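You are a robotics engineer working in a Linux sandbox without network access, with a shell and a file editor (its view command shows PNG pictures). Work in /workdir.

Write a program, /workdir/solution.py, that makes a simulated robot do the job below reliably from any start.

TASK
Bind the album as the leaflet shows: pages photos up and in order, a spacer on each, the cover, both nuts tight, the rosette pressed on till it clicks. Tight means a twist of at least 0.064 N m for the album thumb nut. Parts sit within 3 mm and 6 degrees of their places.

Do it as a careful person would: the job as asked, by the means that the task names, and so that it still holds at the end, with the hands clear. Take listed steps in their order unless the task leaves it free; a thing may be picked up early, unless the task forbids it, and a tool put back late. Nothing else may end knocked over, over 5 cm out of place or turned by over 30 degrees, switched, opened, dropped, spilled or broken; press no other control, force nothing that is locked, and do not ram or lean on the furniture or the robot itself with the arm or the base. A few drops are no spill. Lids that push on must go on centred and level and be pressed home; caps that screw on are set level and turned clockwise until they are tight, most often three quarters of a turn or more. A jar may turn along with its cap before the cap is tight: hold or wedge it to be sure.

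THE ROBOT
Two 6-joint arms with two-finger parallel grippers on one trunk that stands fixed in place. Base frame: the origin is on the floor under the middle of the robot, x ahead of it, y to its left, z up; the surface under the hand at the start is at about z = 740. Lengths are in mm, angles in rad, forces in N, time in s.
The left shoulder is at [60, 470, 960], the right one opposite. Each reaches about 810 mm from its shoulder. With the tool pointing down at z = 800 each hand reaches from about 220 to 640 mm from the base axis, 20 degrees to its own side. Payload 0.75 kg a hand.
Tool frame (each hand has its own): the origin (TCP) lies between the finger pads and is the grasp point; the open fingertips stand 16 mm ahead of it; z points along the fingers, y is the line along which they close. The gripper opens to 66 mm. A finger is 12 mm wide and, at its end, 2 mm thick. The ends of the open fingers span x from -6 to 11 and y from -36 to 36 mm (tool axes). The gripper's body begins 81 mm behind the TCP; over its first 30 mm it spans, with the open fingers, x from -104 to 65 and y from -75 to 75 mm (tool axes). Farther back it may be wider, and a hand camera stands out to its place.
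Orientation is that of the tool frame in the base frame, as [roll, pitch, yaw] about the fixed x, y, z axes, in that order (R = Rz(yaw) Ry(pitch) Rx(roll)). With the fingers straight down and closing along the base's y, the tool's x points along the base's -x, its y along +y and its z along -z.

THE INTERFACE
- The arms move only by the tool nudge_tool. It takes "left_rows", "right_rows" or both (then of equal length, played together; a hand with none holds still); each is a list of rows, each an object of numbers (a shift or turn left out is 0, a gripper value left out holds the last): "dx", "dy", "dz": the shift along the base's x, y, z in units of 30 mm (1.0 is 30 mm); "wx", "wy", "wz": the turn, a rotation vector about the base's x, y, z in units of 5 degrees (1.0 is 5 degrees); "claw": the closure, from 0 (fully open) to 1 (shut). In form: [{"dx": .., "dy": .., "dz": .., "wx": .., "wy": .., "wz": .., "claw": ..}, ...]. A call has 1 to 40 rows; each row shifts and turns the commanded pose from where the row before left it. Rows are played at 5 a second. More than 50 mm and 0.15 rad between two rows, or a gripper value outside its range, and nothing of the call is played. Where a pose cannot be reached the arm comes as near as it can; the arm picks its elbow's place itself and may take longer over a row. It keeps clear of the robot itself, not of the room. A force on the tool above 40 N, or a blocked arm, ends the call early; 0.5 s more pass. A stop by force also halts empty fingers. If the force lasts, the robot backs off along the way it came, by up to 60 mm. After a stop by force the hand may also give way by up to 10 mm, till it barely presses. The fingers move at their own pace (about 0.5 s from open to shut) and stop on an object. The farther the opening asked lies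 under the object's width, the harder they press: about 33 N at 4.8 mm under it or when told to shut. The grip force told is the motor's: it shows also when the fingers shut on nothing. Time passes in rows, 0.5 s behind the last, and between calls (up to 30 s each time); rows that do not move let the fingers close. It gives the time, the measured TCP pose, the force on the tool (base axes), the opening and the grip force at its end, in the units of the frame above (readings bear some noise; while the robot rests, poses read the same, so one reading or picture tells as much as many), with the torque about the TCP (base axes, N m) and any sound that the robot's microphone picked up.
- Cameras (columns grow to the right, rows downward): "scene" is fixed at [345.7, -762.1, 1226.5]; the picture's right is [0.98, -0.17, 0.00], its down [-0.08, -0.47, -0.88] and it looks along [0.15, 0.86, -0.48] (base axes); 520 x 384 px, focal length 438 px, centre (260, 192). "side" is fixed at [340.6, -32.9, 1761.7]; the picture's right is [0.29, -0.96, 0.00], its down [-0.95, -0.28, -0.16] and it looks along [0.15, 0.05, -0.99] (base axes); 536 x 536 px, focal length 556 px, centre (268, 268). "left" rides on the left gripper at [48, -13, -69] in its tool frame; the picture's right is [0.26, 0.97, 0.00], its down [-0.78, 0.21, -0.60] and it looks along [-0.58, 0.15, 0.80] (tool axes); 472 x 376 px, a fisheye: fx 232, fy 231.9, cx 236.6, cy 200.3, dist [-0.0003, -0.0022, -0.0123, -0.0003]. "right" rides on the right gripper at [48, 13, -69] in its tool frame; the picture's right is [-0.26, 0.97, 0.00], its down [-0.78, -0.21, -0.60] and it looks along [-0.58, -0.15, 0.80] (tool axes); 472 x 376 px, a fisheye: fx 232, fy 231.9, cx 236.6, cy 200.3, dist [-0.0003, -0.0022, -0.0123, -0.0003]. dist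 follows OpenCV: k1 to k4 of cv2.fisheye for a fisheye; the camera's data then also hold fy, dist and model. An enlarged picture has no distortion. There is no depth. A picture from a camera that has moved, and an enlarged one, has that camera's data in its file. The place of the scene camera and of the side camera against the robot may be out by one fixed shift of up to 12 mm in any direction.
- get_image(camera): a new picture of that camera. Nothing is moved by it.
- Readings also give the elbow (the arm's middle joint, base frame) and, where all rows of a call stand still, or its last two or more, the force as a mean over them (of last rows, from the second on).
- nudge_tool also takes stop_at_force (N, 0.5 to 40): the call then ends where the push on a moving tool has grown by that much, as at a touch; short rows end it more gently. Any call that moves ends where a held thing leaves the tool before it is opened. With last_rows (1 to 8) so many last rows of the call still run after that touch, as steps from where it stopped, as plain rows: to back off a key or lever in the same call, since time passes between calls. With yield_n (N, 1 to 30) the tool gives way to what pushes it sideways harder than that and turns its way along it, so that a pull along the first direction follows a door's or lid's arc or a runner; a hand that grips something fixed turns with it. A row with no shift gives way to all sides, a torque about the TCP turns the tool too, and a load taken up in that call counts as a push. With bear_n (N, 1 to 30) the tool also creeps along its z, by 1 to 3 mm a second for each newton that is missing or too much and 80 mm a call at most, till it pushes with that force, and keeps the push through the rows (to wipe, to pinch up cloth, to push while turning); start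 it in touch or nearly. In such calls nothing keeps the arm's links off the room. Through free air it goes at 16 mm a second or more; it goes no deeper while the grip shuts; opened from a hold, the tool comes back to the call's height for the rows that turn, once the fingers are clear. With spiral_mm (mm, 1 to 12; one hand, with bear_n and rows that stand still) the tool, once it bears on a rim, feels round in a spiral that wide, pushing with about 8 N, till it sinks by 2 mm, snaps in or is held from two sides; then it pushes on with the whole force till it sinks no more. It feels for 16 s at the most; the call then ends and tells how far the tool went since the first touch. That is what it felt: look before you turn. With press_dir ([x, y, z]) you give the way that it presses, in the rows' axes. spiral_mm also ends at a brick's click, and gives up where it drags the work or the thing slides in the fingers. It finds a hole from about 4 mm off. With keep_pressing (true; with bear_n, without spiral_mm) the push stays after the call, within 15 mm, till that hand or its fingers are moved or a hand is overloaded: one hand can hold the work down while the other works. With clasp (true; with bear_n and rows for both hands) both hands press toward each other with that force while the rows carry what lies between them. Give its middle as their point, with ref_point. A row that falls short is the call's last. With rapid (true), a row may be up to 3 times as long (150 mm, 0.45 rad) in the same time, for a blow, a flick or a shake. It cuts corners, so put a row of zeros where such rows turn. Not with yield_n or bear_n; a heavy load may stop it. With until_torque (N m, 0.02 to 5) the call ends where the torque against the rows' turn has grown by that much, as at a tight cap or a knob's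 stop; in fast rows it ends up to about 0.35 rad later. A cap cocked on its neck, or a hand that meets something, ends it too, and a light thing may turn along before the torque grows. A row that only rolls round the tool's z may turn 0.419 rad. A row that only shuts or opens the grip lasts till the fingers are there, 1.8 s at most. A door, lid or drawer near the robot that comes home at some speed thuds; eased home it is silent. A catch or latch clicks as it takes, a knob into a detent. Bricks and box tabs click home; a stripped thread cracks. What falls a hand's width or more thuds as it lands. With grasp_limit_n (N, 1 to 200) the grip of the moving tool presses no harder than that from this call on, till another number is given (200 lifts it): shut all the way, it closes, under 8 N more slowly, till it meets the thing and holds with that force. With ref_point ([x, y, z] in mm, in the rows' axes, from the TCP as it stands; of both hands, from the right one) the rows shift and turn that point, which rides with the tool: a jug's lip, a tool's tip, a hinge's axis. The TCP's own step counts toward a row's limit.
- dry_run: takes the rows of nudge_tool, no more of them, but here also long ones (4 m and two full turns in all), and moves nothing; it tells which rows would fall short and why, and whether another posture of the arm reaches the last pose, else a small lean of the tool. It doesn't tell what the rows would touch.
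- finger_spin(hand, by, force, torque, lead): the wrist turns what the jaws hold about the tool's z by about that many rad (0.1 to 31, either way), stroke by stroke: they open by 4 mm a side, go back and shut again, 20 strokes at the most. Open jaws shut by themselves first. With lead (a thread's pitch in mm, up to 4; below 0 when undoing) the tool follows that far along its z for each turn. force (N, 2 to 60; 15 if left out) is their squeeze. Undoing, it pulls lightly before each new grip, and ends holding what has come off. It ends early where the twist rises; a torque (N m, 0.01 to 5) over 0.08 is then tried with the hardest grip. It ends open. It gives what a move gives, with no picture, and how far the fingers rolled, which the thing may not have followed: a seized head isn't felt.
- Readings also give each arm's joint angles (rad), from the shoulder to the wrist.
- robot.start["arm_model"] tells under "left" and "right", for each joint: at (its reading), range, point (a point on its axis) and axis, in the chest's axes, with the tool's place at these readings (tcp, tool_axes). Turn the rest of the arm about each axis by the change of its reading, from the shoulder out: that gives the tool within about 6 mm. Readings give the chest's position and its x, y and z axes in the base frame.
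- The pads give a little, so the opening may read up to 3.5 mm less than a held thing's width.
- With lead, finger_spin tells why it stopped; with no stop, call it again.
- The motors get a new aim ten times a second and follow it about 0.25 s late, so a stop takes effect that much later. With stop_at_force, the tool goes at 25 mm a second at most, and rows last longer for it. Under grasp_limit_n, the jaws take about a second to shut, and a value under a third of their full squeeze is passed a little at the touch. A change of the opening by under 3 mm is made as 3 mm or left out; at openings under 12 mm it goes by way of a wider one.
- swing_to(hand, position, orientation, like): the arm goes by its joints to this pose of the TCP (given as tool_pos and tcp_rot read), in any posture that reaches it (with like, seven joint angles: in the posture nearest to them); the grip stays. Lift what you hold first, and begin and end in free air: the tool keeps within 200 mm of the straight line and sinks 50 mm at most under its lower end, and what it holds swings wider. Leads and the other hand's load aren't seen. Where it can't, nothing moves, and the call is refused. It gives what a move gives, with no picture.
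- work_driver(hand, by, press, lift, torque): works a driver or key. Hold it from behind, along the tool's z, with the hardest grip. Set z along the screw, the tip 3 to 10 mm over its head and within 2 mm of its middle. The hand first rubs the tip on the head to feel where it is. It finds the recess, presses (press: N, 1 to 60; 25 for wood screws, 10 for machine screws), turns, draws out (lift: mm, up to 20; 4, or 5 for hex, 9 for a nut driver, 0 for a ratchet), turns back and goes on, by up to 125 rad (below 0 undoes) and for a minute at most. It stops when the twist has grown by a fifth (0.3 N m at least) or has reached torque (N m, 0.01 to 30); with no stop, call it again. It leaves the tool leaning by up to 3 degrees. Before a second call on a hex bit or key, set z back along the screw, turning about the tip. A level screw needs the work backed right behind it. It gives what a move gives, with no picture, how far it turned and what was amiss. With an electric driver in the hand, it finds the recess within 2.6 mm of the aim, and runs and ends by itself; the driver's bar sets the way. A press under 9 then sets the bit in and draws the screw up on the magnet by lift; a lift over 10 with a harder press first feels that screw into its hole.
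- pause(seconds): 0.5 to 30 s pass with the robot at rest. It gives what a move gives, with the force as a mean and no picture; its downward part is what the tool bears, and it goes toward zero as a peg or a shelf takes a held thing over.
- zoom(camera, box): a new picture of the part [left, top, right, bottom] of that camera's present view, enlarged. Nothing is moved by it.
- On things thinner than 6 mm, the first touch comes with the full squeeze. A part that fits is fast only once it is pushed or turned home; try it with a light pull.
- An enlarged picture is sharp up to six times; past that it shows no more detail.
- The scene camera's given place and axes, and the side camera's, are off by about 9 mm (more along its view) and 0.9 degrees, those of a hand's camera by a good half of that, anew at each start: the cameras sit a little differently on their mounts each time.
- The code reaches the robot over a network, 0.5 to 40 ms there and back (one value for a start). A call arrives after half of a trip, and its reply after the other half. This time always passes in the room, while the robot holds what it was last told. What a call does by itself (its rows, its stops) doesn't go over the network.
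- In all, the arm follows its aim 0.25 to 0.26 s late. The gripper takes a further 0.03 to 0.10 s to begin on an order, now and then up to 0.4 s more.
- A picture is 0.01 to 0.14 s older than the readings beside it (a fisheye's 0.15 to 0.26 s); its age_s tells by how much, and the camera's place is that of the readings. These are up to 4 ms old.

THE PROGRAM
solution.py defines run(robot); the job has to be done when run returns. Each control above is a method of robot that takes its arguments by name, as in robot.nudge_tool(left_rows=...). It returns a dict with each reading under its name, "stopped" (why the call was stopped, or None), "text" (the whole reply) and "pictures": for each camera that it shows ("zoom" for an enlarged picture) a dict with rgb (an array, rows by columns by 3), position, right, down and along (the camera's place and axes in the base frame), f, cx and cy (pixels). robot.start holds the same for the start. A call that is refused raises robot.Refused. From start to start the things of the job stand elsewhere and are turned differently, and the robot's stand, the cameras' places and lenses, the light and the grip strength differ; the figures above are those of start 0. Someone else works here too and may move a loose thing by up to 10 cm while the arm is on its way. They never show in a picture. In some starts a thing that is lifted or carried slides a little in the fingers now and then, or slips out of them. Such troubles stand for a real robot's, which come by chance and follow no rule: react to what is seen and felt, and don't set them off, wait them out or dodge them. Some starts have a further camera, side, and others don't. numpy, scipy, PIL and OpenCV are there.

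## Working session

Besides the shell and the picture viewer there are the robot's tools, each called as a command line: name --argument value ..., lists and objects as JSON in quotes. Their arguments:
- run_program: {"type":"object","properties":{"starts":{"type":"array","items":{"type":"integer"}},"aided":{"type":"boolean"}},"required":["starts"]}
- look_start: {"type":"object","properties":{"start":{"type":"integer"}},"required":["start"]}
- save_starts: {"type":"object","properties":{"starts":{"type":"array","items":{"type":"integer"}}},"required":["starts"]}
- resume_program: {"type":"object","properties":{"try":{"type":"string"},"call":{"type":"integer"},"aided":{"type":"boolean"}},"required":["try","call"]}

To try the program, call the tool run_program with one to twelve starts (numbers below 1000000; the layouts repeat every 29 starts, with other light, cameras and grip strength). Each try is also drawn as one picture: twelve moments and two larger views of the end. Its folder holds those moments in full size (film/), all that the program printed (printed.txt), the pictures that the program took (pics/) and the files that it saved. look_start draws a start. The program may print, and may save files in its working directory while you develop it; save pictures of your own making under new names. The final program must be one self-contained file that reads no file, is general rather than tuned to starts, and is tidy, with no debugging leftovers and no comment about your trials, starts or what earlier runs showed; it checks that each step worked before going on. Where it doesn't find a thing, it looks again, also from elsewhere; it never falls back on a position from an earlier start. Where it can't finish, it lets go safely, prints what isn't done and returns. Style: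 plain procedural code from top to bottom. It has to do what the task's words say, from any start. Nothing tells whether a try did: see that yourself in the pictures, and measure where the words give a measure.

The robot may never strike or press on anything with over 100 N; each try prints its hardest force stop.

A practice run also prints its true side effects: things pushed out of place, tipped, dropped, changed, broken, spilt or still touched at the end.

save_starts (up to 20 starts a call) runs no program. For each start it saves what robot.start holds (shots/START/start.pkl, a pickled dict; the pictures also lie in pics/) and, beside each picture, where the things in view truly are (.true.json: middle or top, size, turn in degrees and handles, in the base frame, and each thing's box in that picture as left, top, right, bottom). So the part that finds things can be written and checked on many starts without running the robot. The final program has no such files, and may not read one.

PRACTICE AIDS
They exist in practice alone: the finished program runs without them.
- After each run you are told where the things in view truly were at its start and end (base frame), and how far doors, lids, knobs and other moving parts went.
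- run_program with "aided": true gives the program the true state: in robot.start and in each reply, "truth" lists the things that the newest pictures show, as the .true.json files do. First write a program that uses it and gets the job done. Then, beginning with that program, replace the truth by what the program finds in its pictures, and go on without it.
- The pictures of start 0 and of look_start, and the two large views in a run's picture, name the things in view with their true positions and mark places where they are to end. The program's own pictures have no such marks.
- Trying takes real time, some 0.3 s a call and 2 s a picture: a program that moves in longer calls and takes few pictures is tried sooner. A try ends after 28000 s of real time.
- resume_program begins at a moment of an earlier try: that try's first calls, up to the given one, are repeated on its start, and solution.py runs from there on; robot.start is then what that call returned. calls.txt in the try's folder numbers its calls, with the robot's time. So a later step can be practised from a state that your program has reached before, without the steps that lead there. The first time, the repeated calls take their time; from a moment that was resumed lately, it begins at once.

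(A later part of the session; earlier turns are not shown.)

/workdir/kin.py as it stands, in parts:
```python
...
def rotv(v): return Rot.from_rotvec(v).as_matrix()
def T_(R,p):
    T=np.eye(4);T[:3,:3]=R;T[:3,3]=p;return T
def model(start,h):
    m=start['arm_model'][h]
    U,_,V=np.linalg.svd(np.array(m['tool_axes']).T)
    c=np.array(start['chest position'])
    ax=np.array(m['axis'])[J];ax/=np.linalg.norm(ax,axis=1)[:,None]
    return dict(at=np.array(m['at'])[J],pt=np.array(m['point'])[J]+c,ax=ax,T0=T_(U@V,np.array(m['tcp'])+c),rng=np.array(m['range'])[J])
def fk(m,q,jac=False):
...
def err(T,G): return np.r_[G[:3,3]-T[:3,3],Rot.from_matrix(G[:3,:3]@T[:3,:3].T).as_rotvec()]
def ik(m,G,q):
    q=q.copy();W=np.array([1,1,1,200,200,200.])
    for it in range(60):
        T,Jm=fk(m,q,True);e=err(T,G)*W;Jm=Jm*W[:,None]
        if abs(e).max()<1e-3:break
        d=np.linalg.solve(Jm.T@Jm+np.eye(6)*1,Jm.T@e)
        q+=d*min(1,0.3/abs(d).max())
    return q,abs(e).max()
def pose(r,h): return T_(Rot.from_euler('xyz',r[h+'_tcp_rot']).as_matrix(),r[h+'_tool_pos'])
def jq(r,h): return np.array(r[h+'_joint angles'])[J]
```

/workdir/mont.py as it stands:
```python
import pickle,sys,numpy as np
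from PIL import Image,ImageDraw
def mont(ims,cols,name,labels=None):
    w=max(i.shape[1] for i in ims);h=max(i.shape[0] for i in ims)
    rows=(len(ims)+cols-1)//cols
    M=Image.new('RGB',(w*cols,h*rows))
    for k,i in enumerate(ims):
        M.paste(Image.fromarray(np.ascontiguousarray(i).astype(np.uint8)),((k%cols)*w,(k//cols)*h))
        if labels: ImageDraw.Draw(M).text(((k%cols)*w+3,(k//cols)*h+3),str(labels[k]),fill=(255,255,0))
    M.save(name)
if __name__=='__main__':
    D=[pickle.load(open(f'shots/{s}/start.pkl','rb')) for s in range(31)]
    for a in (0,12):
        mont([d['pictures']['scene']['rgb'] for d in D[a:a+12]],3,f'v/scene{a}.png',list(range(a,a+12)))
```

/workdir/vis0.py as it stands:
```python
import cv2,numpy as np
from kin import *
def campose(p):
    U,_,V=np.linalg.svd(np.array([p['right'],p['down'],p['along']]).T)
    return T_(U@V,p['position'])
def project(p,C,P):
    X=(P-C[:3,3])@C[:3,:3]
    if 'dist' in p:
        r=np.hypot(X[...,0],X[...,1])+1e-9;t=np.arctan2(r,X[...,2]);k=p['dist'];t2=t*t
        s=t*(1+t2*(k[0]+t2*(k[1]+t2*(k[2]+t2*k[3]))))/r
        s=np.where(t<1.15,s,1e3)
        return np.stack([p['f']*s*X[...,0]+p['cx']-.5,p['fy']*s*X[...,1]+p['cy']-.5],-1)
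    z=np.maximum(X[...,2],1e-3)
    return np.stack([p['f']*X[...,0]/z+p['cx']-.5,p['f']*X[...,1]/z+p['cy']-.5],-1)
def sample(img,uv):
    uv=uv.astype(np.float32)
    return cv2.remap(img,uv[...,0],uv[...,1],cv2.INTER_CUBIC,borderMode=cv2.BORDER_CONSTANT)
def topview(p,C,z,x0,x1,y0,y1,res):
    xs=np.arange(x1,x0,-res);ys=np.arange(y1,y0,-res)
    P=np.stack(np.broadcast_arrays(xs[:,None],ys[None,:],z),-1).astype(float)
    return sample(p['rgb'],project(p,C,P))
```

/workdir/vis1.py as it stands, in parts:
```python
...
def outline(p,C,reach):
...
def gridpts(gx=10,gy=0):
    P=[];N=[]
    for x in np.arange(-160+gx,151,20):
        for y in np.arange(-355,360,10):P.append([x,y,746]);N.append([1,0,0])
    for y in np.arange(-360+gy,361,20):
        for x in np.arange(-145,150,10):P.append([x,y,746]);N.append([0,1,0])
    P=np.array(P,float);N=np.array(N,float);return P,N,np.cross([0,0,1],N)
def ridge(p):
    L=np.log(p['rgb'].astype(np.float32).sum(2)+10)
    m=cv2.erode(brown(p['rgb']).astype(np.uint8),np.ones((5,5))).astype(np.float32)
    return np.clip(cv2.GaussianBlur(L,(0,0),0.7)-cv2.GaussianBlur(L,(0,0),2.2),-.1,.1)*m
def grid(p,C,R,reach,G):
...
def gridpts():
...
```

run_program --starts '[0]' --aided true

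```text
start 0: the program ran to its end; ended at 276 s after 388 calls; force stops 0; side effects: none; picture: runs/007_start0/film.png
truly, at the start (base frame, mm): red album page middle [635.0, 295.0, 755.0], turned -90.0 degrees; spacer strip middle [480.0, -100.0, 754.0], turned -90.0 degrees; cream album page middle [480.0, 205.0, 755.0], turned -90.0 degrees; spacer strip middle [480.0, -148.0, 754.0], turned -90.0 degrees; green album page middle [480.0, 385.0, 755.0], turned -90.0 degrees; spacer strip middle [480.0, -196.0, 754.0], turned -90.0 degrees; pink album page middle [635.0, 205.0, 755.0], turned -90.0 degrees; spacer strip middle [480.0, -244.0, 754.0], turned -90.0 degrees; blue album page middle [480.0, 295.0, 755.0], turned -90.0 degrees; spacer strip middle [480.0, -292.0, 754.0], turned -90.0 degrees; album front cover middle [635.0, -105.0, 757.0], turned -90.0 degrees; album thumb nut middle [374.0, -260.0, 746.0], turned 38.0 degrees; album thumb nut middle [501.0, -356.0, 746.0], turned 167.0 degrees; red rosette middle [633.0, -242.0, 752.0], turned 150.0 degrees; album back cover middle [505.0, 50.0, 765.0], turned -90.0 degrees; brown project board middle [560.0, 50.0, 746.0], turned -90.0 degrees
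truly, at the end (base frame, mm): red album page middle [635.0, 295.0, 755.0], turned -90.0 degrees; spacer strip middle [480.0, -100.0, 754.0], turned -90.0 degrees; cream album page middle [480.0, 205.0, 755.0], turned -90.0 degrees; spacer strip middle [480.0, -148.0, 754.0], turned -90.0 degrees; green album page middle [480.0, 385.0, 755.0], turned -90.0 degrees; spacer strip middle [480.0, -196.0, 754.0], turned -90.0 degrees; pink album page middle [635.0, 205.0, 755.0], turned -90.0 degrees; spacer strip middle [480.0, -244.0, 754.0], turned -90.0 degrees; blue album page middle [480.0, 295.0, 755.0], turned -90.0 degrees; spacer strip middle [480.0, -292.0, 754.0], turned -90.0 degrees; album front cover middle [635.0, -105.0, 757.0], turned -90.0 degrees; album thumb nut middle [374.0, -260.0, 746.0], turned 38.0 degrees; album thumb nut middle [501.0, -356.0, 746.0], turned 167.0 degrees; red rosette middle [633.0, -242.0, 752.0], turned 150.0 degrees; album back cover middle [505.0, 50.0, 765.0], turned -90.0 degrees; brown project board middle [560.0, 50.0, 746.0], turned -90.0 degrees
```

```bash
cd /workdir; cat > plot.py <<'E'
import numpy as np
from PIL import Image,ImageDraw
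COL=[(0,0,255),(255,128,0),(0,160,0),(220,0,0),(150,0,200),(120,70,20),(0,180,180),(0,0,0)]
def plot(Y,title='',X=None,w=500,h=330):
    Y=np.array(Y,float);Y=Y.reshape(len(Y),-1);X=np.arange(len(Y)) if X is None else np.array(X,float)
    I=Image.new('RGB',(w,h),'white');d=ImageDraw.Draw(I)
    lo,hi=np.nanmin(Y),np.nanmax(Y)+1e-9
    fx=lambda x:40+(x-X.min())/(np.ptp(X)+1e-9)*(w-50);fy=lambda y:h-20-(y-lo)/(hi-lo)*(h-40)
    def ticks(a,b):
        s=10**np.floor(np.log10((b-a)/5+1e-12));s*=[1,2,5,10][np.searchsorted([1.5,3.5,7.5],(b-a)/6/s)]
        return np.arange(np.ceil(a/s)*s,b+1e-9,s)
    for t in ticks(lo,hi): d.line([40,fy(t),w-10,fy(t)],fill=(220,220,220));d.text((2,fy(t)-5),'%g'%round(t,6),fill='black')
    for t in ticks(X.min(),X.max()): d.line([fx(t),20,fx(t),h-20],fill=(220,220,220));d.text((fx(t)-5,h-15),'%g'%round(t,6),fill='black')
    for k in range(Y.shape[1]):
        p=[(fx(x),fy(y)) for x,y in zip(X,Y[:,k]) if np.isfinite(y)];d.line(p,fill=COL[k%8])
        for a,b in p:d.ellipse([a-1,b-1,a+1,b+1],fill=COL[k%8])
        d.text((w-130+k*15,3),str(k),fill=COL[k%8])
    d.text((45,3),title,fill='black');return np.array(I)
E
cat > t9.py <<'E'
from vis1 import *
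import pickle,sys
from plot import plot
from mont import mont
D=pickle.load(open(sys.argv[1]+'/log.pkl','rb'));L=D['log']
tags=list(dict.fromkeys(l['tag'] for l in L));out=[]
for t in tags:
    Q=np.array([jq(l['r'],'left') for l in L if l['tag']==t]);q0=[l['qc'] for l in L if l['tag']==t][0]
    out.append(plot((Q-q0)*1e3,t,np.arange(len(Q))+1))
G=gridpts();C=None;P=[]
for l in L:
    if 'pic' not in l: continue
    p=l['pic']
    if C is None:
        C=campose(p);C[:2,3]-=[560,50]
        for reach in (50,25,10): C,r,H=outline(p,C,reach)
    R=ridge(p)
    for reach in (8,4,2): C,r,H=grid(p,C,R,reach,G)
    P.append(C[:3]@[0,0,90,1])
out.append(plot(np.array(P)-P[0],'xyz'))
mont(out,3,'v/a.png')
E
python3 t9.py runs/007_start0
```

```text
(no output)
```

View /workdir/v/a.png

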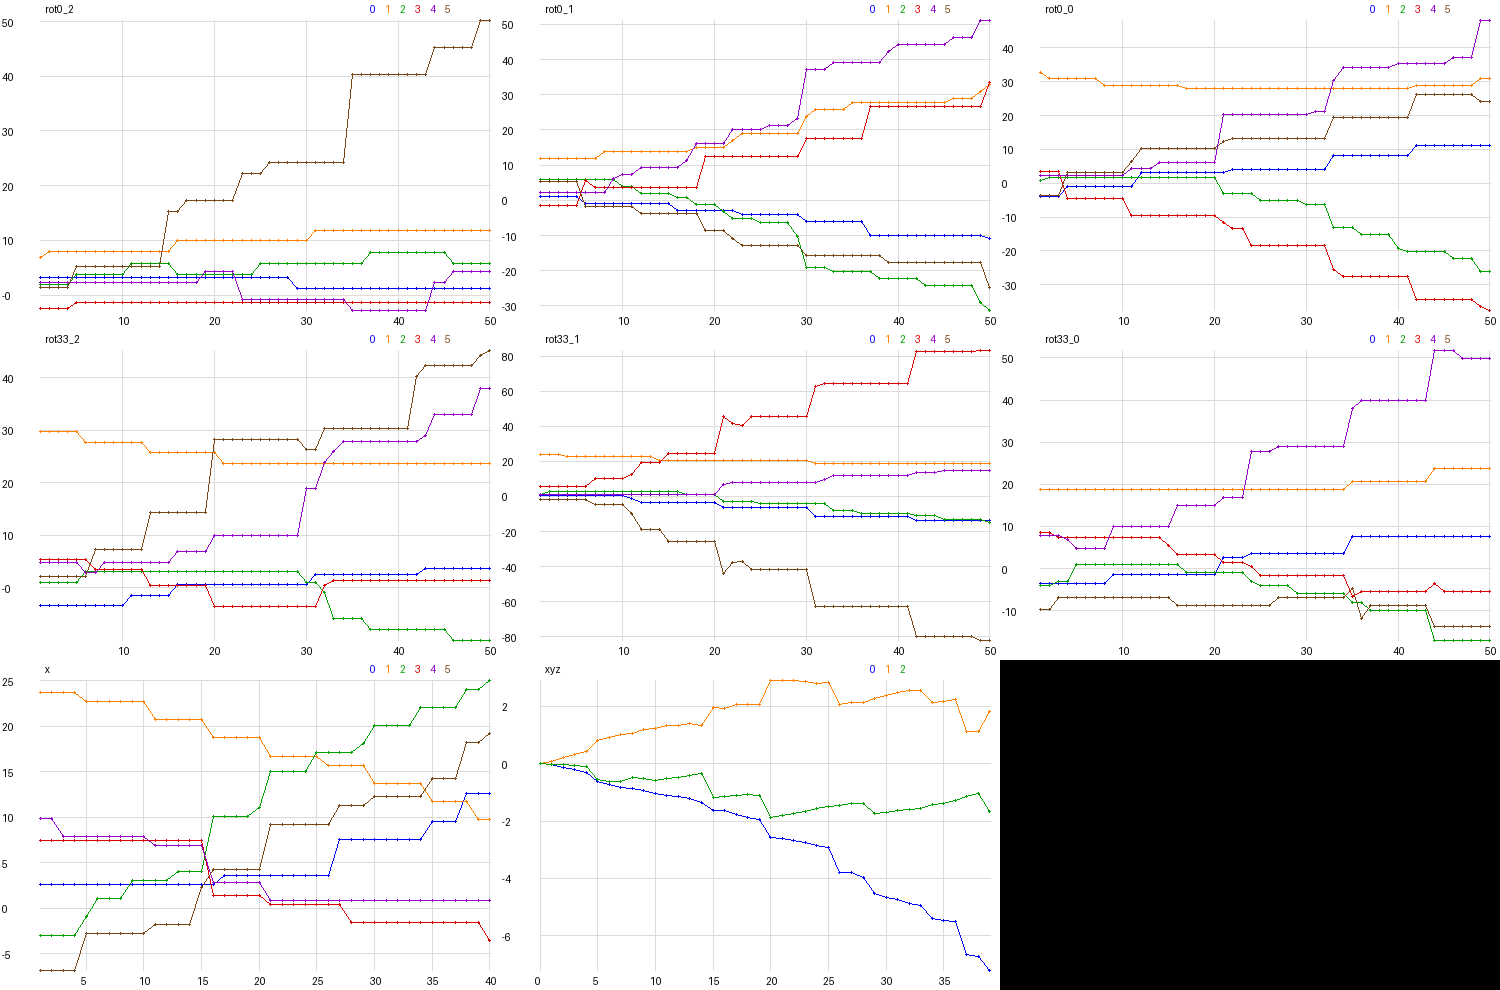

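```bash
cd /workdir; cat > t10.py <<'E'
from kin import *
import pickle
np.set_printoptions(precision=1,suppress=True,linewidth=200)
D=pickle.load(open('runs/007_start0/log.pkl','rb'));L=D['log'];m=model(D['start'],'left')
for tag,ax in (('rot0_2',2),('rot33_1',1)):
    S=[l for l in L if l['tag']==tag];G0=fk(m,S[0]['qc'])
    for k,l in enumerate(S[:37]):
        G=T_(rotv(np.eye(3)[ax]*(k+1)/1000)@G0[:3,:3],G0[:3,3]);c=ik(m,G,l['qc'])[0]
        r=l['r'];q=jq(r,'left');e=err(G,pose(r,'left'))
        print(k+1,((q-c)*1e3).round().astype(int),e[:3],e[3:]*1e3,r['left_force'],r['left_torque'])
E
python3 t10.py
```

```text
1 [ 3  7  2 -2  2  0] [-1.8  0.2 -3.8] [10.6  7.  -2. ] [0.9, -1.4, 2.6] [0.2, 0.11, -0.01]
2 [ 3  8  2 -2  2 -1] [-1.9  0.2 -4. ] [10.6  9.  -3. ] [1.5, -1.2, 2.6] [0.22, 0.09, -0.02]
3 [ 3  8  2 -2  2 -2] [-1.9  0.3 -4.1] [10.6  9.  -4. ] [0.2, -1.1, 1.9] [0.19, 0.13, -0.02]
4 [ 3  8  2 -2  2 -3] [-2.   0.4 -4.3] [10.6  9.  -5. ] [0.7, -0.3, 2.0] [0.16, 0.1, 0.0]
5 [ 3  8  4 -1  2  0] [-2.1  0.5 -4.6] [10.6  9.  -5. ] [0.6, -0.8, 2.4] [0.19, 0.1, -0.04]
6 [ 3  8  4 -1  2 -1] [-2.1  0.6 -4.8] [10.6  9.  -6. ] [0.4, -1.0, 1.6] [0.14, 0.08, -0.03]
7 [ 3  8  4 -1  2 -2] [-2.2  0.7 -4.9] [10.6  9.  -5. ] [0.2, -0.7, 2.0] [0.1, 0.05, -0.03]
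8 [ 3  8  4 -1  2 -3] [-2.2  0.7 -5.1] [10.5  9.1 -6. ] [0.1, -0.2, 2.2] [0.11, 0.0, -0.03]
9 [ 3  8  4 -1  2 -4] [-2.2  0.7 -5.2] [10.5 10.1 -7.1] [0.3, -0.1, 0.8] [0.1, 0.04, -0.02]
10 [ 3  8  4 -1  2 -5] [-2.3  0.7 -5.3] [10.5 10.1 -8.1] [0.6, -0.3, 0.8] [0.12, -0.01, -0.04]
11 [ 3  8  6 -1  2 -6] [-2.3  0.8 -5.4] [10.5 10.1 -9.1] [-0.7, -0.9, 0.4] [0.09, 0.04, 0.0]
12 [ 3  8  6 -1  2 -7] [-2.3  0.8 -5.5] [ 12.5  10.1 -10.1] [0.1, -0.2, 2.0] [0.09, 0.0, -0.01]
13 [ 3  8  6 -1  2 -8] [-2.4  0.9 -5.6] [ 12.5  10.1 -11.1] [0.0, 0.0, 0.6] [0.07, 0.01, 0.01]
14 [ 3  8  6 -1  2 -9] [-2.4  0.9 -5.7] [ 12.5  10.1 -12.1] [-3.9, 3.2, -0.2] [-0.02, -0.1, -0.01]
15 [ 3  8  6 -1  2  0] [-2.5  1.  -5.7] [12.4 12.2 -3.1] [-5.7, 5.3, -0.9] [-0.08, -0.22, -0.04]
16 [ 3 10  4 -1  2 -1] [-2.4  1.  -5.7] [12.4 12.2 -4.1] [-5.1, 4.4, -0.4] [-0.09, -0.24, 0.01]
17 [ 3 10  4 -1  2  0] [-2.4  1.  -5.7] [12.4 12.2 -3.1] [-0.6, 0.2, 0.5] [-0.06, -0.12, 0.0]
18 [ 3 10  4 -1  2 -1] [-2.4  1.1 -5.7] [12.4 12.2 -4.1] [-2.0, 0.8, 0.3] [0.0, -0.12, -0.01]
19 [ 3 10  4 -1  4 -2] [-2.5  1.1 -5.7] [12.4 12.2 -5.1] [-1.6, 0.5, 1.1] [-0.02, -0.06, -0.02]
20 [ 3 10  4 -1  4 -3] [-2.4  1.1 -5.8] [12.4 12.2 -6.1] [-4.9, 3.5, -0.1] [-0.04, -0.13, 0.0]
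21 [ 3 10  4 -1  4 -4] [-2.4  1.1 -5.8] [12.4 12.2 -7.1] [-4.2, 3.8, 0.2] [-0.04, -0.16, -0.05]
22 [ 3 10  4 -1  4 -5] [-2.4  1.1 -5.8] [12.4 12.2 -6.1] [-2.3, 2.6, 0.4] [0.14, 0.05, -0.03]
23 [ 3 10  4 -1 -1 -1] [-1.8  0.5 -5.9] [10.4  8.2 -4. ] [0.7, -1.9, 1.7] [0.02, 0.15, 0.0]
24 [ 3 10  4 -1 -1 -2] [-1.9  0.5 -6. ] [10.4  8.2 -5. ] [2.6, -1.2, 1.9] [0.07, 0.15, -0.02]
25 [ 3 10  6 -1 -1 -3] [-1.9  0.6 -6.1] [10.4  8.2 -6. ] [1.2, -2.4, 0.8] [0.08, 0.14, 0.01]
26 [ 3 10  6 -1 -1 -2] [-2.   0.7 -6.2] [10.4  8.2 -5. ] [-1.5, 1.2, 0.7] [-0.07, -0.11, -0.04]
27 [ 3 10  6 -1 -1 -3] [-2.   0.7 -6.3] [10.3 10.3 -6.1] [-1.3, 0.0, 0.4] [-0.02, -0.09, 0.0]
28 [ 3 10  6 -1 -1 -4] [-2.   0.8 -6.4] [10.3 10.3 -7.1] [-0.9, 1.1, -0.2] [-0.04, -0.12, -0.02]
29 [ 1 10  6 -1 -1 -5] [-2.   0.8 -6.4] [10.3 10.3 -8.1] [-0.1, 0.4, 0.0] [-0.04, -0.07, 0.0]
30 [ 1 10  6 -1 -1 -6] [-1.8  0.8 -6.5] [10.3 11.3 -7.1] [0.0, 0.5, 0.9] [0.02, -0.13, -0.06]
31 [ 1 12  6 -1 -1 -7] [-1.9  0.8 -6.6] [10.3 11.3 -8.1] [-0.9, 0.4, 0.4] [-0.01, -0.09, -0.02]
32 [ 1 12  6 -1 -1 -8] [-1.9  0.8 -6.6] [10.3 11.3 -9.1] [-1.9, 1.4, 0.3] [-0.05, -0.1, -0.03]
33 [ 1 12  6 -1 -1 -9] [-1.9  0.9 -6.7] [ 12.3  11.3 -10.1] [-1.3, 1.3, -0.1] [-0.02, -0.08, -0.03]
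34 [  1  12   6  -1  -1 -10] [-1.9  0.9 -6.8] [ 12.3  11.4 -11.1] [-0.6, 0.3, -0.2] [-0.01, -0.09, -0.02]
35 [ 1 12  6 -1 -3  5] [-1.8  0.8 -6.8] [10.2 10.4  2.9] [2.8, -2.9, 1.8] [0.13, 0.21, 0.0]
36 [ 1 12  6 -1 -3  4] [-1.8  0.8 -6.9] [10.2 10.4  1.9] [4.0, -2.1, 1.8] [0.1, 0.26, -0.02]
37 [ 1 12  8 -1 -3  3] [-1.9  0.9 -7. ] [10.2 10.4  0.9] [3.0, -1.8, 1.1] [0.13, 0.21, 0.01]
1 [ 1 24  2  4  0  0] [ -2.3   1.7 -12. ] [19.2 17.9  2.1] [4.5, -6.7, -0.7] [0.2, -0.02, 0.12]
2 [ 1 24  4  2  0  2] [ -2.3   1.8 -12. ] [19.2 16.9  2.1] [4.1, -6.7, -2.0] [0.19, 0.0, 0.08]
3 [ 2 23  5  0  0  4] [ -2.3   1.9 -12. ] [19.2 15.9  3.1] [3.0, -5.6, -1.4] [0.17, 0.03, 0.13]
4 [ 2 22  5 -2 -1  5] [ -2.4   1.9 -12. ] [19.2 14.9  3.1] [3.4, -5.6, -1.6] [0.18, -0.01, 0.06]
5 [ 2 22  6 -4 -1  7] [ -2.4   2.  -12. ] [19.2 13.9  3.1] [4.3, -4.7, -1.5] [0.19, 0.0, 0.05]
6 [ 3 22  7 -5 -2  9] [ -2.4   2.  -12. ] [19.2 12.9  3.1] [3.2, -5.0, -1.5] [0.14, -0.02, 0.06]
7 [ 3 22  7 -2 -2  8] [ -2.9   1.9 -12.2] [17.5 15.9 -0. ] [0.6, -1.9, -2.0] [-0.08, -0.06, -0.1]
8 [ 3 22  8 -4 -3  9] [ -2.9   1.9 -12.1] [17.5 14.9  1.9] [0.5, -0.3, -2.2] [-0.05, -0.08, -0.12]
9 [ 3 22  8 -6 -3 11] [ -2.9   1.9 -12. ] [17.5 13.9  1.9] [0.9, -0.5, -2.5] [-0.08, -0.06, -0.1]
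10 [ 4 22  9 -7 -4 13] [ -2.9   1.9 -11.9] [17.5 12.9  1.9] [0.3, -0.4, -1.8] [-0.06, -0.06, -0.09]
11 [ 2 22 10 -7 -4 10] [ -2.9   2.1 -12. ] [19.2 13.8 -0. ] [1.6, -1.1, -1.8] [-0.1, -0.05, -0.14]
12 [ 0 21 10 -2 -4  3] [ -2.9   2.4 -12.4] [21.  15.8 -1. ] [0.3, 0.6, -2.8] [-0.12, -0.11, -0.05]
13 [ 1 21 11 -4 -5  4] [ -2.9   2.4 -12.2] [19.3 14.8 -2.1] [-0.5, -0.2, -2.0] [-0.03, 0.0, 0.0]
14 [ 1 19 11 -6 -5  6] [ -2.8   2.4 -12.1] [19.3 13.8 -2.1] [0.1, -1.0, -0.9] [0.0, 0.0, 0.02]
15 [ 1 19 12 -2 -6  1] [ -3.3   2.2 -12.4] [21.1 16.8 -5.1] [-0.1, 0.4, -2.6] [-0.1, -0.08, -0.11]
16 [ 2 19 13 -4 -6  3] [ -3.2   2.2 -12.3] [19.4 15.8 -4.2] [-1.0, 1.3, -2.6] [-0.05, -0.07, -0.12]
17 [ 2 19 11 -6 -7  4] [ -3.2   2.2 -12.1] [19.4 14.8 -4.2] [0.3, -0.1, -1.0] [-0.03, -0.05, -0.11]
18 [ 2 19 12 -8 -7  6] [ -3.1   2.1 -12. ] [19.4 13.8 -4.2] [-0.3, -0.7, -1.6] [-0.08, -0.06, -0.08]
19 [ 3 19 12 -9 -8  8] [ -3.    2.1 -11.9] [19.4 12.8 -4.2] [-1.0, -0.2, -1.9] [-0.07, -0.11, -0.07]
20 [  3  19  13 -11  -8  10] [ -3.1   2.1 -11.8] [19.4 11.8 -4.2] [0.0, 0.7, -1.9] [-0.12, -0.11, -0.12]
21 [ 0 18  9  8 -3 -7] [ -4.    2.5 -12.3] [19.5 21.8 -4.3] [-2.1, 2.7, -2.2] [-0.2, -0.03, -0.06]
22 [ 1 18 10  2 -2  1] [ -3.6   2.6 -11.9] [17.7 19.9 -1.3] [-1.0, 1.2, -1.7] [-0.19, 0.0, -0.04]
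23 [ 1 18 11  0 -3  4] [ -3.3   2.7 -11.6] [17.7 16.9 -0.3] [0.5, -0.3, -1.4] [-0.11, 0.0, -0.02]
24 [ 1 18 11  3 -3  1] [ -3.8   2.5 -11.8] [17.8 19.9 -1.4] [-0.9, 0.9, -1.0] [-0.07, -0.08, -0.09]
25 [ 2 18 11  1 -4  2] [ -3.7   2.5 -11.7] [17.8 18.9 -1.4] [-1.3, -0.5, -2.6] [-0.09, -0.09, -0.08]
26 [ 2 18 11 -1 -4  4] [ -3.7   2.5 -11.6] [17.7 15.9 -1.4] [0.4, -0.5, -1.4] [-0.08, -0.07, -0.06]
27 [ 2 18 12 -2 -5  6] [ -3.6   2.4 -11.5] [17.7 14.9 -1.4] [1.1, 1.3, -1.0] [-0.06, -0.04, -0.09]
28 [ 3 18 13 -4 -5  7] [ -3.6   2.4 -11.4] [17.7 13.9  0.6] [0.5, -0.7, -1.9] [-0.06, -0.04, -0.11]
29 [ 3 17 13 -6 -6  9] [ -3.5   2.4 -11.3] [17.7 12.9  0.6] [-0.5, -0.8, -1.8] [-0.06, -0.06, -0.08]
30 [ 3 17 14 -8 -6 11] [ -3.5   2.4 -11.2] [16.9 11.9  0.1] [-0.2, -1.0, -2.5] [-0.02, -0.05, -0.08]
31 [-1 15 14  8 -7 -8] [ -3.9   3.3 -12.4] [17.9 22.8 -3.5] [-1.9, 2.5, -2.4] [-0.15, -0.1, -0.11]
32 [-1 15 15  8 -5 -7] [ -3.9   3.3 -12.3] [17.9 21.8 -3.5] [-2.4, 1.6, -1.3] [-0.17, -0.1, -0.14]
33 [-1 15 12  6 -4 -5] [ -3.5   3.  -11.4] [16.1 20.9 -2.6] [-2.3, 4.0, -2.2] [-0.17, -0.12, -0.13]
34 [ 0 15 12  4 -4 -3] [ -3.5   2.9 -11.2] [16.1 19.9 -2.6] [-1.9, 3.0, -1.5] [-0.16, -0.13, -0.2]
35 [ 0 15 13  3 -5 -2] [ -3.4   2.9 -11.1] [16.1 18.9 -2.6] [-2.3, 2.8, -1.2] [-0.17, -0.1, -0.11]
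36 [ 0 15 12  1 -5  0] [ -3.3   2.8 -10.9] [16.1 16.9 -2.6] [-3.2, 2.6, -1.5] [-0.11, -0.12, -0.12]
37 [ 1 14 12 -1 -6  2] [ -3.2   2.8 -11. ] [16.1 15.9 -2.6] [-1.9, 0.4, -1.4] [-0.07, -0.08, -0.06]
```

```bash
cd /workdir && ls && cat kin.py base0.py
```

```text
base0.py
exp.py
kin.py
m.py
mont.py
pics
plot.py
runs
shots
solution.py
start0
summ.py
t1.py
t10.py
t2.py
t3.pkl
t3.py
t4.py
t5.py
t6.py
t7.py
t8.py
t9.py
v
vis0.py
vis1.py
import numpy as np
from scipy.spatial.transform import Rotation as Rot
J=[0,1,3,4,5,6]
def rotv(v): return Rot.from_rotvec(v).as_matrix()
def T_(R,p):
    T=np.eye(4);T[:3,:3]=R;T[:3,3]=p;return T
def model(start,h):
    m=start['arm_model'][h]
    U,_,V=np.linalg.svd(np.array(m['tool_axes']).T)
    c=np.array(start['chest position'])
    ax=np.array(m['axis'])[J];ax/=np.linalg.norm(ax,axis=1)[:,None]
    return dict(at=np.array(m['at'])[J],pt=np.array(m['point'])[J]+c,ax=ax,T0=T_(U@V,np.array(m['tcp'])+c),rng=np.array(m['range'])[J])
def fk(m,q,jac=False):
    T=np.eye(4);A=[];P=[]
    for i in range(6):
        A.append(T[:3,:3]@m['ax'][i]);P.append(T[:3,:3]@m['pt'][i]+T[:3,3])
        R=rotv(m['ax'][i]*(q[i]-m['at'][i]))
        T=T@T_(R,m['pt'][i]-R@m['pt'][i])
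    T=T@m['T0']
    if jac:
        A=np.array(A);P=np.array(P)
        return T,np.vstack([np.cross(A,T[:3,3]-P).T,A.T])
    return T
def err(T,G): return np.r_[G[:3,3]-T[:3,3],Rot.from_matrix(G[:3,:3]@T[:3,:3].T).as_rotvec()]
def ik(m,G,q):
    q=q.copy();W=np.array([1,1,1,200,200,200.])
    for it in range(60):
        T,Jm=fk(m,q,True);e=err(T,G)*W;Jm=Jm*W[:,None]
        if abs(e).max()<1e-3:break
        d=np.linalg.solve(Jm.T@Jm+np.eye(6)*1,Jm.T@e)
        q+=d*min(1,0.3/abs(d).max())
    return q,abs(e).max()
def pose(r,h): return T_(Rot.from_euler('xyz',r[h+'_tcp_rot']).as_matrix(),r[h+'_tool_pos'])
def jq(r,h): return np.array(r[h+'_joint angles'])[J]
import pickle,time
S={}
LOG=[]
def init(robot):
    S['robot']=robot;S['r']=robot.start
    for h in ('left','right'):
        S[h]=dict(m=model(robot.start,h),qc=jq(robot.start,h))
def tool(yaw,lean):
    return rotv([0,0,np.radians(yaw)])@rotv([0,-np.radians(lean),0])@np.diag([1.,-1,-1])
def seed(h,G):
    m=S[h]['m'];best=None
    for q7 in (-2.2,0,2.2):
        q,e=ik(m,G,np.array([0.5,0.4,1.4,0,1.2,q7]))
        q[5]=(q[5]+np.pi)%(2*np.pi)-np.pi
        if e<0.1 and abs(q[3])<1.6: return q
    raise Exception('ik')
def play(h,qs,claw=None,**kw):
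    a=S[h];rows=[];T=fk(a['m'],a['qc'])
    for q in qs:
        G=fk(a['m'],q);e=err(T,G);T=G
        row=dict(zip(['dx','dy','dz','wx','wy','wz'],map(float,np.r_[e[:3]/30,np.degrees(e[3:])/5])))
        if claw is not None: row['claw']=claw
        rows.append(row)
    for i in range(0,len(rows),40):
        r=S['robot'].nudge_tool(**{h+'_rows':rows[i:i+40]},**kw)
        if r['stopped']: print('STOP',r['stopped'])
    a['qc']=qs[-1].copy();S['r']=r
    return r
def goq(h,q,**kw):
    a=S[h];n=1
    while True:
        qs=[a['qc']+(q-a['qc'])*k/n for k in range(n+1)]
        E=np.array([err(fk(a['m'],u),fk(a['m'],v)) for u,v in zip(qs,qs[1:])])
        if np.linalg.norm(E[:,:3],axis=1).max()<30 and np.linalg.norm(E[:,3:],axis=1).max()<0.14:break
        n+=1
    return play(h,qs[1:],**kw)
def swing(h,G):
    q=seed(h,G)
    r=S['robot'].swing_to(hand=h,position=[float(v) for v in G[:3,3]],orientation=[float(v) for v in Rot.from_matrix(G[:3,:3]).as_euler('xyz')],like=[float(v) for v in np.insert(q,2,0)])
    S[h]['qc']=q;S['r']=r
    return r
def rec(tag,h,pic=False):
    d=dict(tag=tag,h=h,qc=S[h]['qc'].copy(),r={k:v for k,v in S['r'].items() if k!='pictures'})
    if pic: d['pic']=S['robot'].get_image(camera=h)['pictures'][h]
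    LOG.append(d)
```

```bash
cd /workdir && cat vis0.py vis1.py mont.py m.py plot.py
```

```text
import cv2,numpy as np
from kin import *
def campose(p):
    U,_,V=np.linalg.svd(np.array([p['right'],p['down'],p['along']]).T)
    return T_(U@V,p['position'])
def project(p,C,P):
    X=(P-C[:3,3])@C[:3,:3]
    if 'dist' in p:
        r=np.hypot(X[...,0],X[...,1])+1e-9;t=np.arctan2(r,X[...,2]);k=p['dist'];t2=t*t
        s=t*(1+t2*(k[0]+t2*(k[1]+t2*(k[2]+t2*k[3]))))/r
        s=np.where(t<1.15,s,1e3)
        return np.stack([p['f']*s*X[...,0]+p['cx']-.5,p['fy']*s*X[...,1]+p['cy']-.5],-1)
    z=np.maximum(X[...,2],1e-3)
    return np.stack([p['f']*X[...,0]/z+p['cx']-.5,p['f']*X[...,1]/z+p['cy']-.5],-1)
def sample(img,uv):
    uv=uv.astype(np.float32)
    return cv2.remap(img,uv[...,0],uv[...,1],cv2.INTER_CUBIC,borderMode=cv2.BORDER_CONSTANT)
def topview(p,C,z,x0,x1,y0,y1,res):
    xs=np.arange(x1,x0,-res);ys=np.arange(y1,y0,-res)
    P=np.stack(np.broadcast_arrays(xs[:,None],ys[None,:],z),-1).astype(float)
    return sample(p['rgb'],project(p,C,P))
from vis0 import *
def brown(rgb):
    f=cv2.GaussianBlur(rgb.astype(np.float32),(0,0),0.8)+1
    r,g,b=f[...,0],f[...,1],f[...,2]
    return (r/g>1.15)&(r/g<1.7)&(g/b>1.1)&(g/b<1.75)&(r>40)&(r<190)
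def solve(p,C,P,Tn,uv,w,iters=6,sig=1.0,prior=None):
    # move camera so that lines through P along Tn pass the pixels uv
    for it in range(iters):
        a=project(p,C,P);t=project(p,C,P+Tn*0.5)-a;t/=np.linalg.norm(t,axis=1)[:,None]+1e-9
        n=np.stack([-t[:,1],t[:,0]],1)
        r=((uv-a)*n).sum(1);Jm=[]
        for k in range(6):
            d=np.zeros(6);d[k]=1e-2 if k<3 else 1e-4
            Jm.append(((project(p,T_(rotv(d[3:])@C[:3,:3],C[:3,3]+d[:3]),P)-a)*n).sum(1)/d[k])
        Jm=np.array(Jm).T
        s=max(sig,1.5*np.median(abs(r)))
        W=w/(1+(r/s)**2)**2
        H=Jm.T@(Jm*W[:,None])
        d=np.linalg.solve(H+np.diag([1e-3]*3+[10]*3),Jm.T@(W*r))
        C=T_(rotv(d[3:])@C[:3,:3],C[:3,3]+d[:3])
    return C,r,H
def profiles(img,p,C,P,Tn,N,offs,along):
    Q=P[:,None,None]+N[:,None,None]*offs[None,:,None,None]+Tn[:,None,None]*along[None,None,:,None]
    uv=project(p,C,Q).reshape(len(P),-1,2)
    v=sample(img,uv)
    return v.reshape(len(P),len(offs),len(along),*v.shape[2:]).mean(2)
def peak(v,offs):
    k=np.clip(v.argmax(1),1,len(offs)-2);i=np.arange(len(v))
    a,b,c=v[i,k-1],v[i,k],v[i,k+1]
    ok=(b>=a)&(b>=c)
    return offs[k]+(offs[1]-offs[0])*np.clip(0.5*(a-c)/np.minimum(a-2*b+c,-1e-9),-1,1),b*ok
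def outline(p,C,reach):
    P=[];N=[]
    for s in (-1,1):
        for y in np.arange(-370,371,10):P.append([160*s,y,746]);N.append([s,0,0])
        for x in np.arange(-150,151,10):P.append([x,380*s,746]);N.append([0,s,0])
    P=np.array(P,float);N=np.array(N,float);Tn=np.cross([0,0,1],N)
    f=p['rgb'].astype(np.float32)
    img=np.dstack([brown(p['rgb']),(f.min(2)>95)&(f.min(2)>0.68*f.max(2))]).astype(np.float32)
    offs=np.linspace(-reach-12,reach+12,int(2*reach+25))
    v=profiles(img,p,C,P,Tn,N,offs,np.array([-2.,0,2]))
    from scipy.ndimage import correlate1d
    k=np.r_[np.ones(8),np.zeros(9)]/8
    sc=correlate1d(v[...,0],k,axis=1,mode='constant')*correlate1d(v[...,1],k[::-1],axis=1,mode='constant')
    o,b=peak(sc,offs);ok=b>0.5
    return solve(p,C,P[ok],Tn[ok],project(p,C,(P+N*o[:,None])[ok]),np.ones(ok.sum()),10,1.5)
def gridpts(gx=10,gy=0):
    P=[];N=[]
    for x in np.arange(-160+gx,151,20):
        for y in np.arange(-355,360,10):P.append([x,y,746]);N.append([1,0,0])
    for y in np.arange(-360+gy,361,20):
        for x in np.arange(-145,150,10):P.append([x,y,746]);N.append([0,1,0])
    P=np.array(P,float);N=np.array(N,float);return P,N,np.cross([0,0,1],N)
def ridge(p):
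    L=np.log(p['rgb'].astype(np.float32).sum(2)+10)
    m=cv2.erode(brown(p['rgb']).astype(np.uint8),np.ones((5,5))).astype(np.float32)
    return np.clip(cv2.GaussianBlur(L,(0,0),0.7)-cv2.GaussianBlur(L,(0,0),2.2),-.1,.1)*m
def grid(p,C,R,reach,G):
    P,N,Tn=G
    a=project(p,C,P);sc=np.linalg.norm(project(p,C,P+N)-a,axis=1)
    h,w=R.shape
    ok=(a[:,0]>3)&(a[:,0]<w-4)&(a[:,1]>3)&(a[:,1]<h-4)&(sc>0.45)
    P,N,Tn=P[ok],N[ok],Tn[ok]
    offs=np.linspace(-reach,reach,int(reach*8)+1)
    o,b=peak(profiles(R,p,C,P,Tn,N,offs,np.linspace(-3,3,9)),offs)
    ok=b>0.008
    return solve(p,C,P[ok],Tn[ok],project(p,C,(P+N*o[:,None])[ok]),np.ones(ok.sum()),6,0.4)
def gridpts():
    P=[];N=[]
    fr=np.array([.3,.7])
    for i in range(-6,7):
        for j in range(-14,15):
            for u in fr:
                if j<14:P.append([i*25.4,(j+u)*25.4,746]);N.append([1,0,0])
                if i<6:P.append([(i+u)*25.4,j*25.4,746]);N.append([0,1,0])
    P=np.array(P,float);N=np.array(N,float);return P,N,np.cross([0,0,1],N)
import pickle,sys,numpy as np
from PIL import Image,ImageDraw
def mont(ims,cols,name,labels=None):
    w=max(i.shape[1] for i in ims);h=max(i.shape[0] for i in ims)
    rows=(len(ims)+cols-1)//cols
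    M=Image.new('RGB',(w*cols,h*rows))
    for k,i in enumerate(ims):
        M.paste(Image.fromarray(np.ascontiguousarray(i).astype(np.uint8)),((k%cols)*w,(k//cols)*h))
        if labels: ImageDraw.Draw(M).text(((k%cols)*w+3,(k//cols)*h+3),str(labels[k]),fill=(255,255,0))
    M.save(name)
if __name__=='__main__':
    D=[pickle.load(open(f'shots/{s}/start.pkl','rb')) for s in range(31)]
    for a in (0,12):
        mont([d['pictures']['scene']['rgb'] for d in D[a:a+12]],3,f'v/scene{a}.png',list(range(a,a+12)))
#!/usr/bin/env python3
# usage: m.py cols out file...
import sys
from mont import *
import os
fs=sys.argv[3:]
mont([np.array(Image.open(f).convert('RGB')) for f in fs],int(sys.argv[1]),sys.argv[2],[os.path.basename(f)[:-4] for f in fs])
import numpy as np
from PIL import Image,ImageDraw
COL=[(0,0,255),(255,128,0),(0,160,0),(220,0,0),(150,0,200),(120,70,20),(0,180,180),(0,0,0)]
def plot(Y,title='',X=None,w=500,h=330):
    Y=np.array(Y,float);Y=Y.reshape(len(Y),-1);X=np.arange(len(Y)) if X is None else np.array(X,float)
    I=Image.new('RGB',(w,h),'white');d=ImageDraw.Draw(I)
    lo,hi=np.nanmin(Y),np.nanmax(Y)+1e-9
    fx=lambda x:40+(x-X.min())/(np.ptp(X)+1e-9)*(w-50);fy=lambda y:h-20-(y-lo)/(hi-lo)*(h-40)
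    def ticks(a,b):
        s=10**np.floor(np.log10((b-a)/5+1e-12));s*=[1,2,5,10][np.searchsorted([1.5,3.5,7.5],(b-a)/6/s)]
        return np.arange(np.ceil(a/s)*s,b+1e-9,s)
    for t in ticks(lo,hi): d.line([40,fy(t),w-10,fy(t)],fill=(220,220,220));d.text((2,fy(t)-5),'%g'%round(t,6),fill='black')
    for t in ticks(X.min(),X.max()): d.line([fx(t),20,fx(t),h-20],fill=(220,220,220));d.text((fx(t)-5,h-15),'%g'%round(t,6),fill='black')
    for k in range(Y.shape[1]):
        p=[(fx(x),fy(y)) for x,y in zip(X,Y[:,k]) if np.isfinite(y)];d.line(p,fill=COL[k%8])
        for a,b in p:d.ellipse([a-1,b-1,a+1,b+1],fill=COL[k%8])
        d.text((w-130+k*15,3),str(k),fill=COL[k%8])
    d.text((45,3),title,fill='black');return np.array(I)
```

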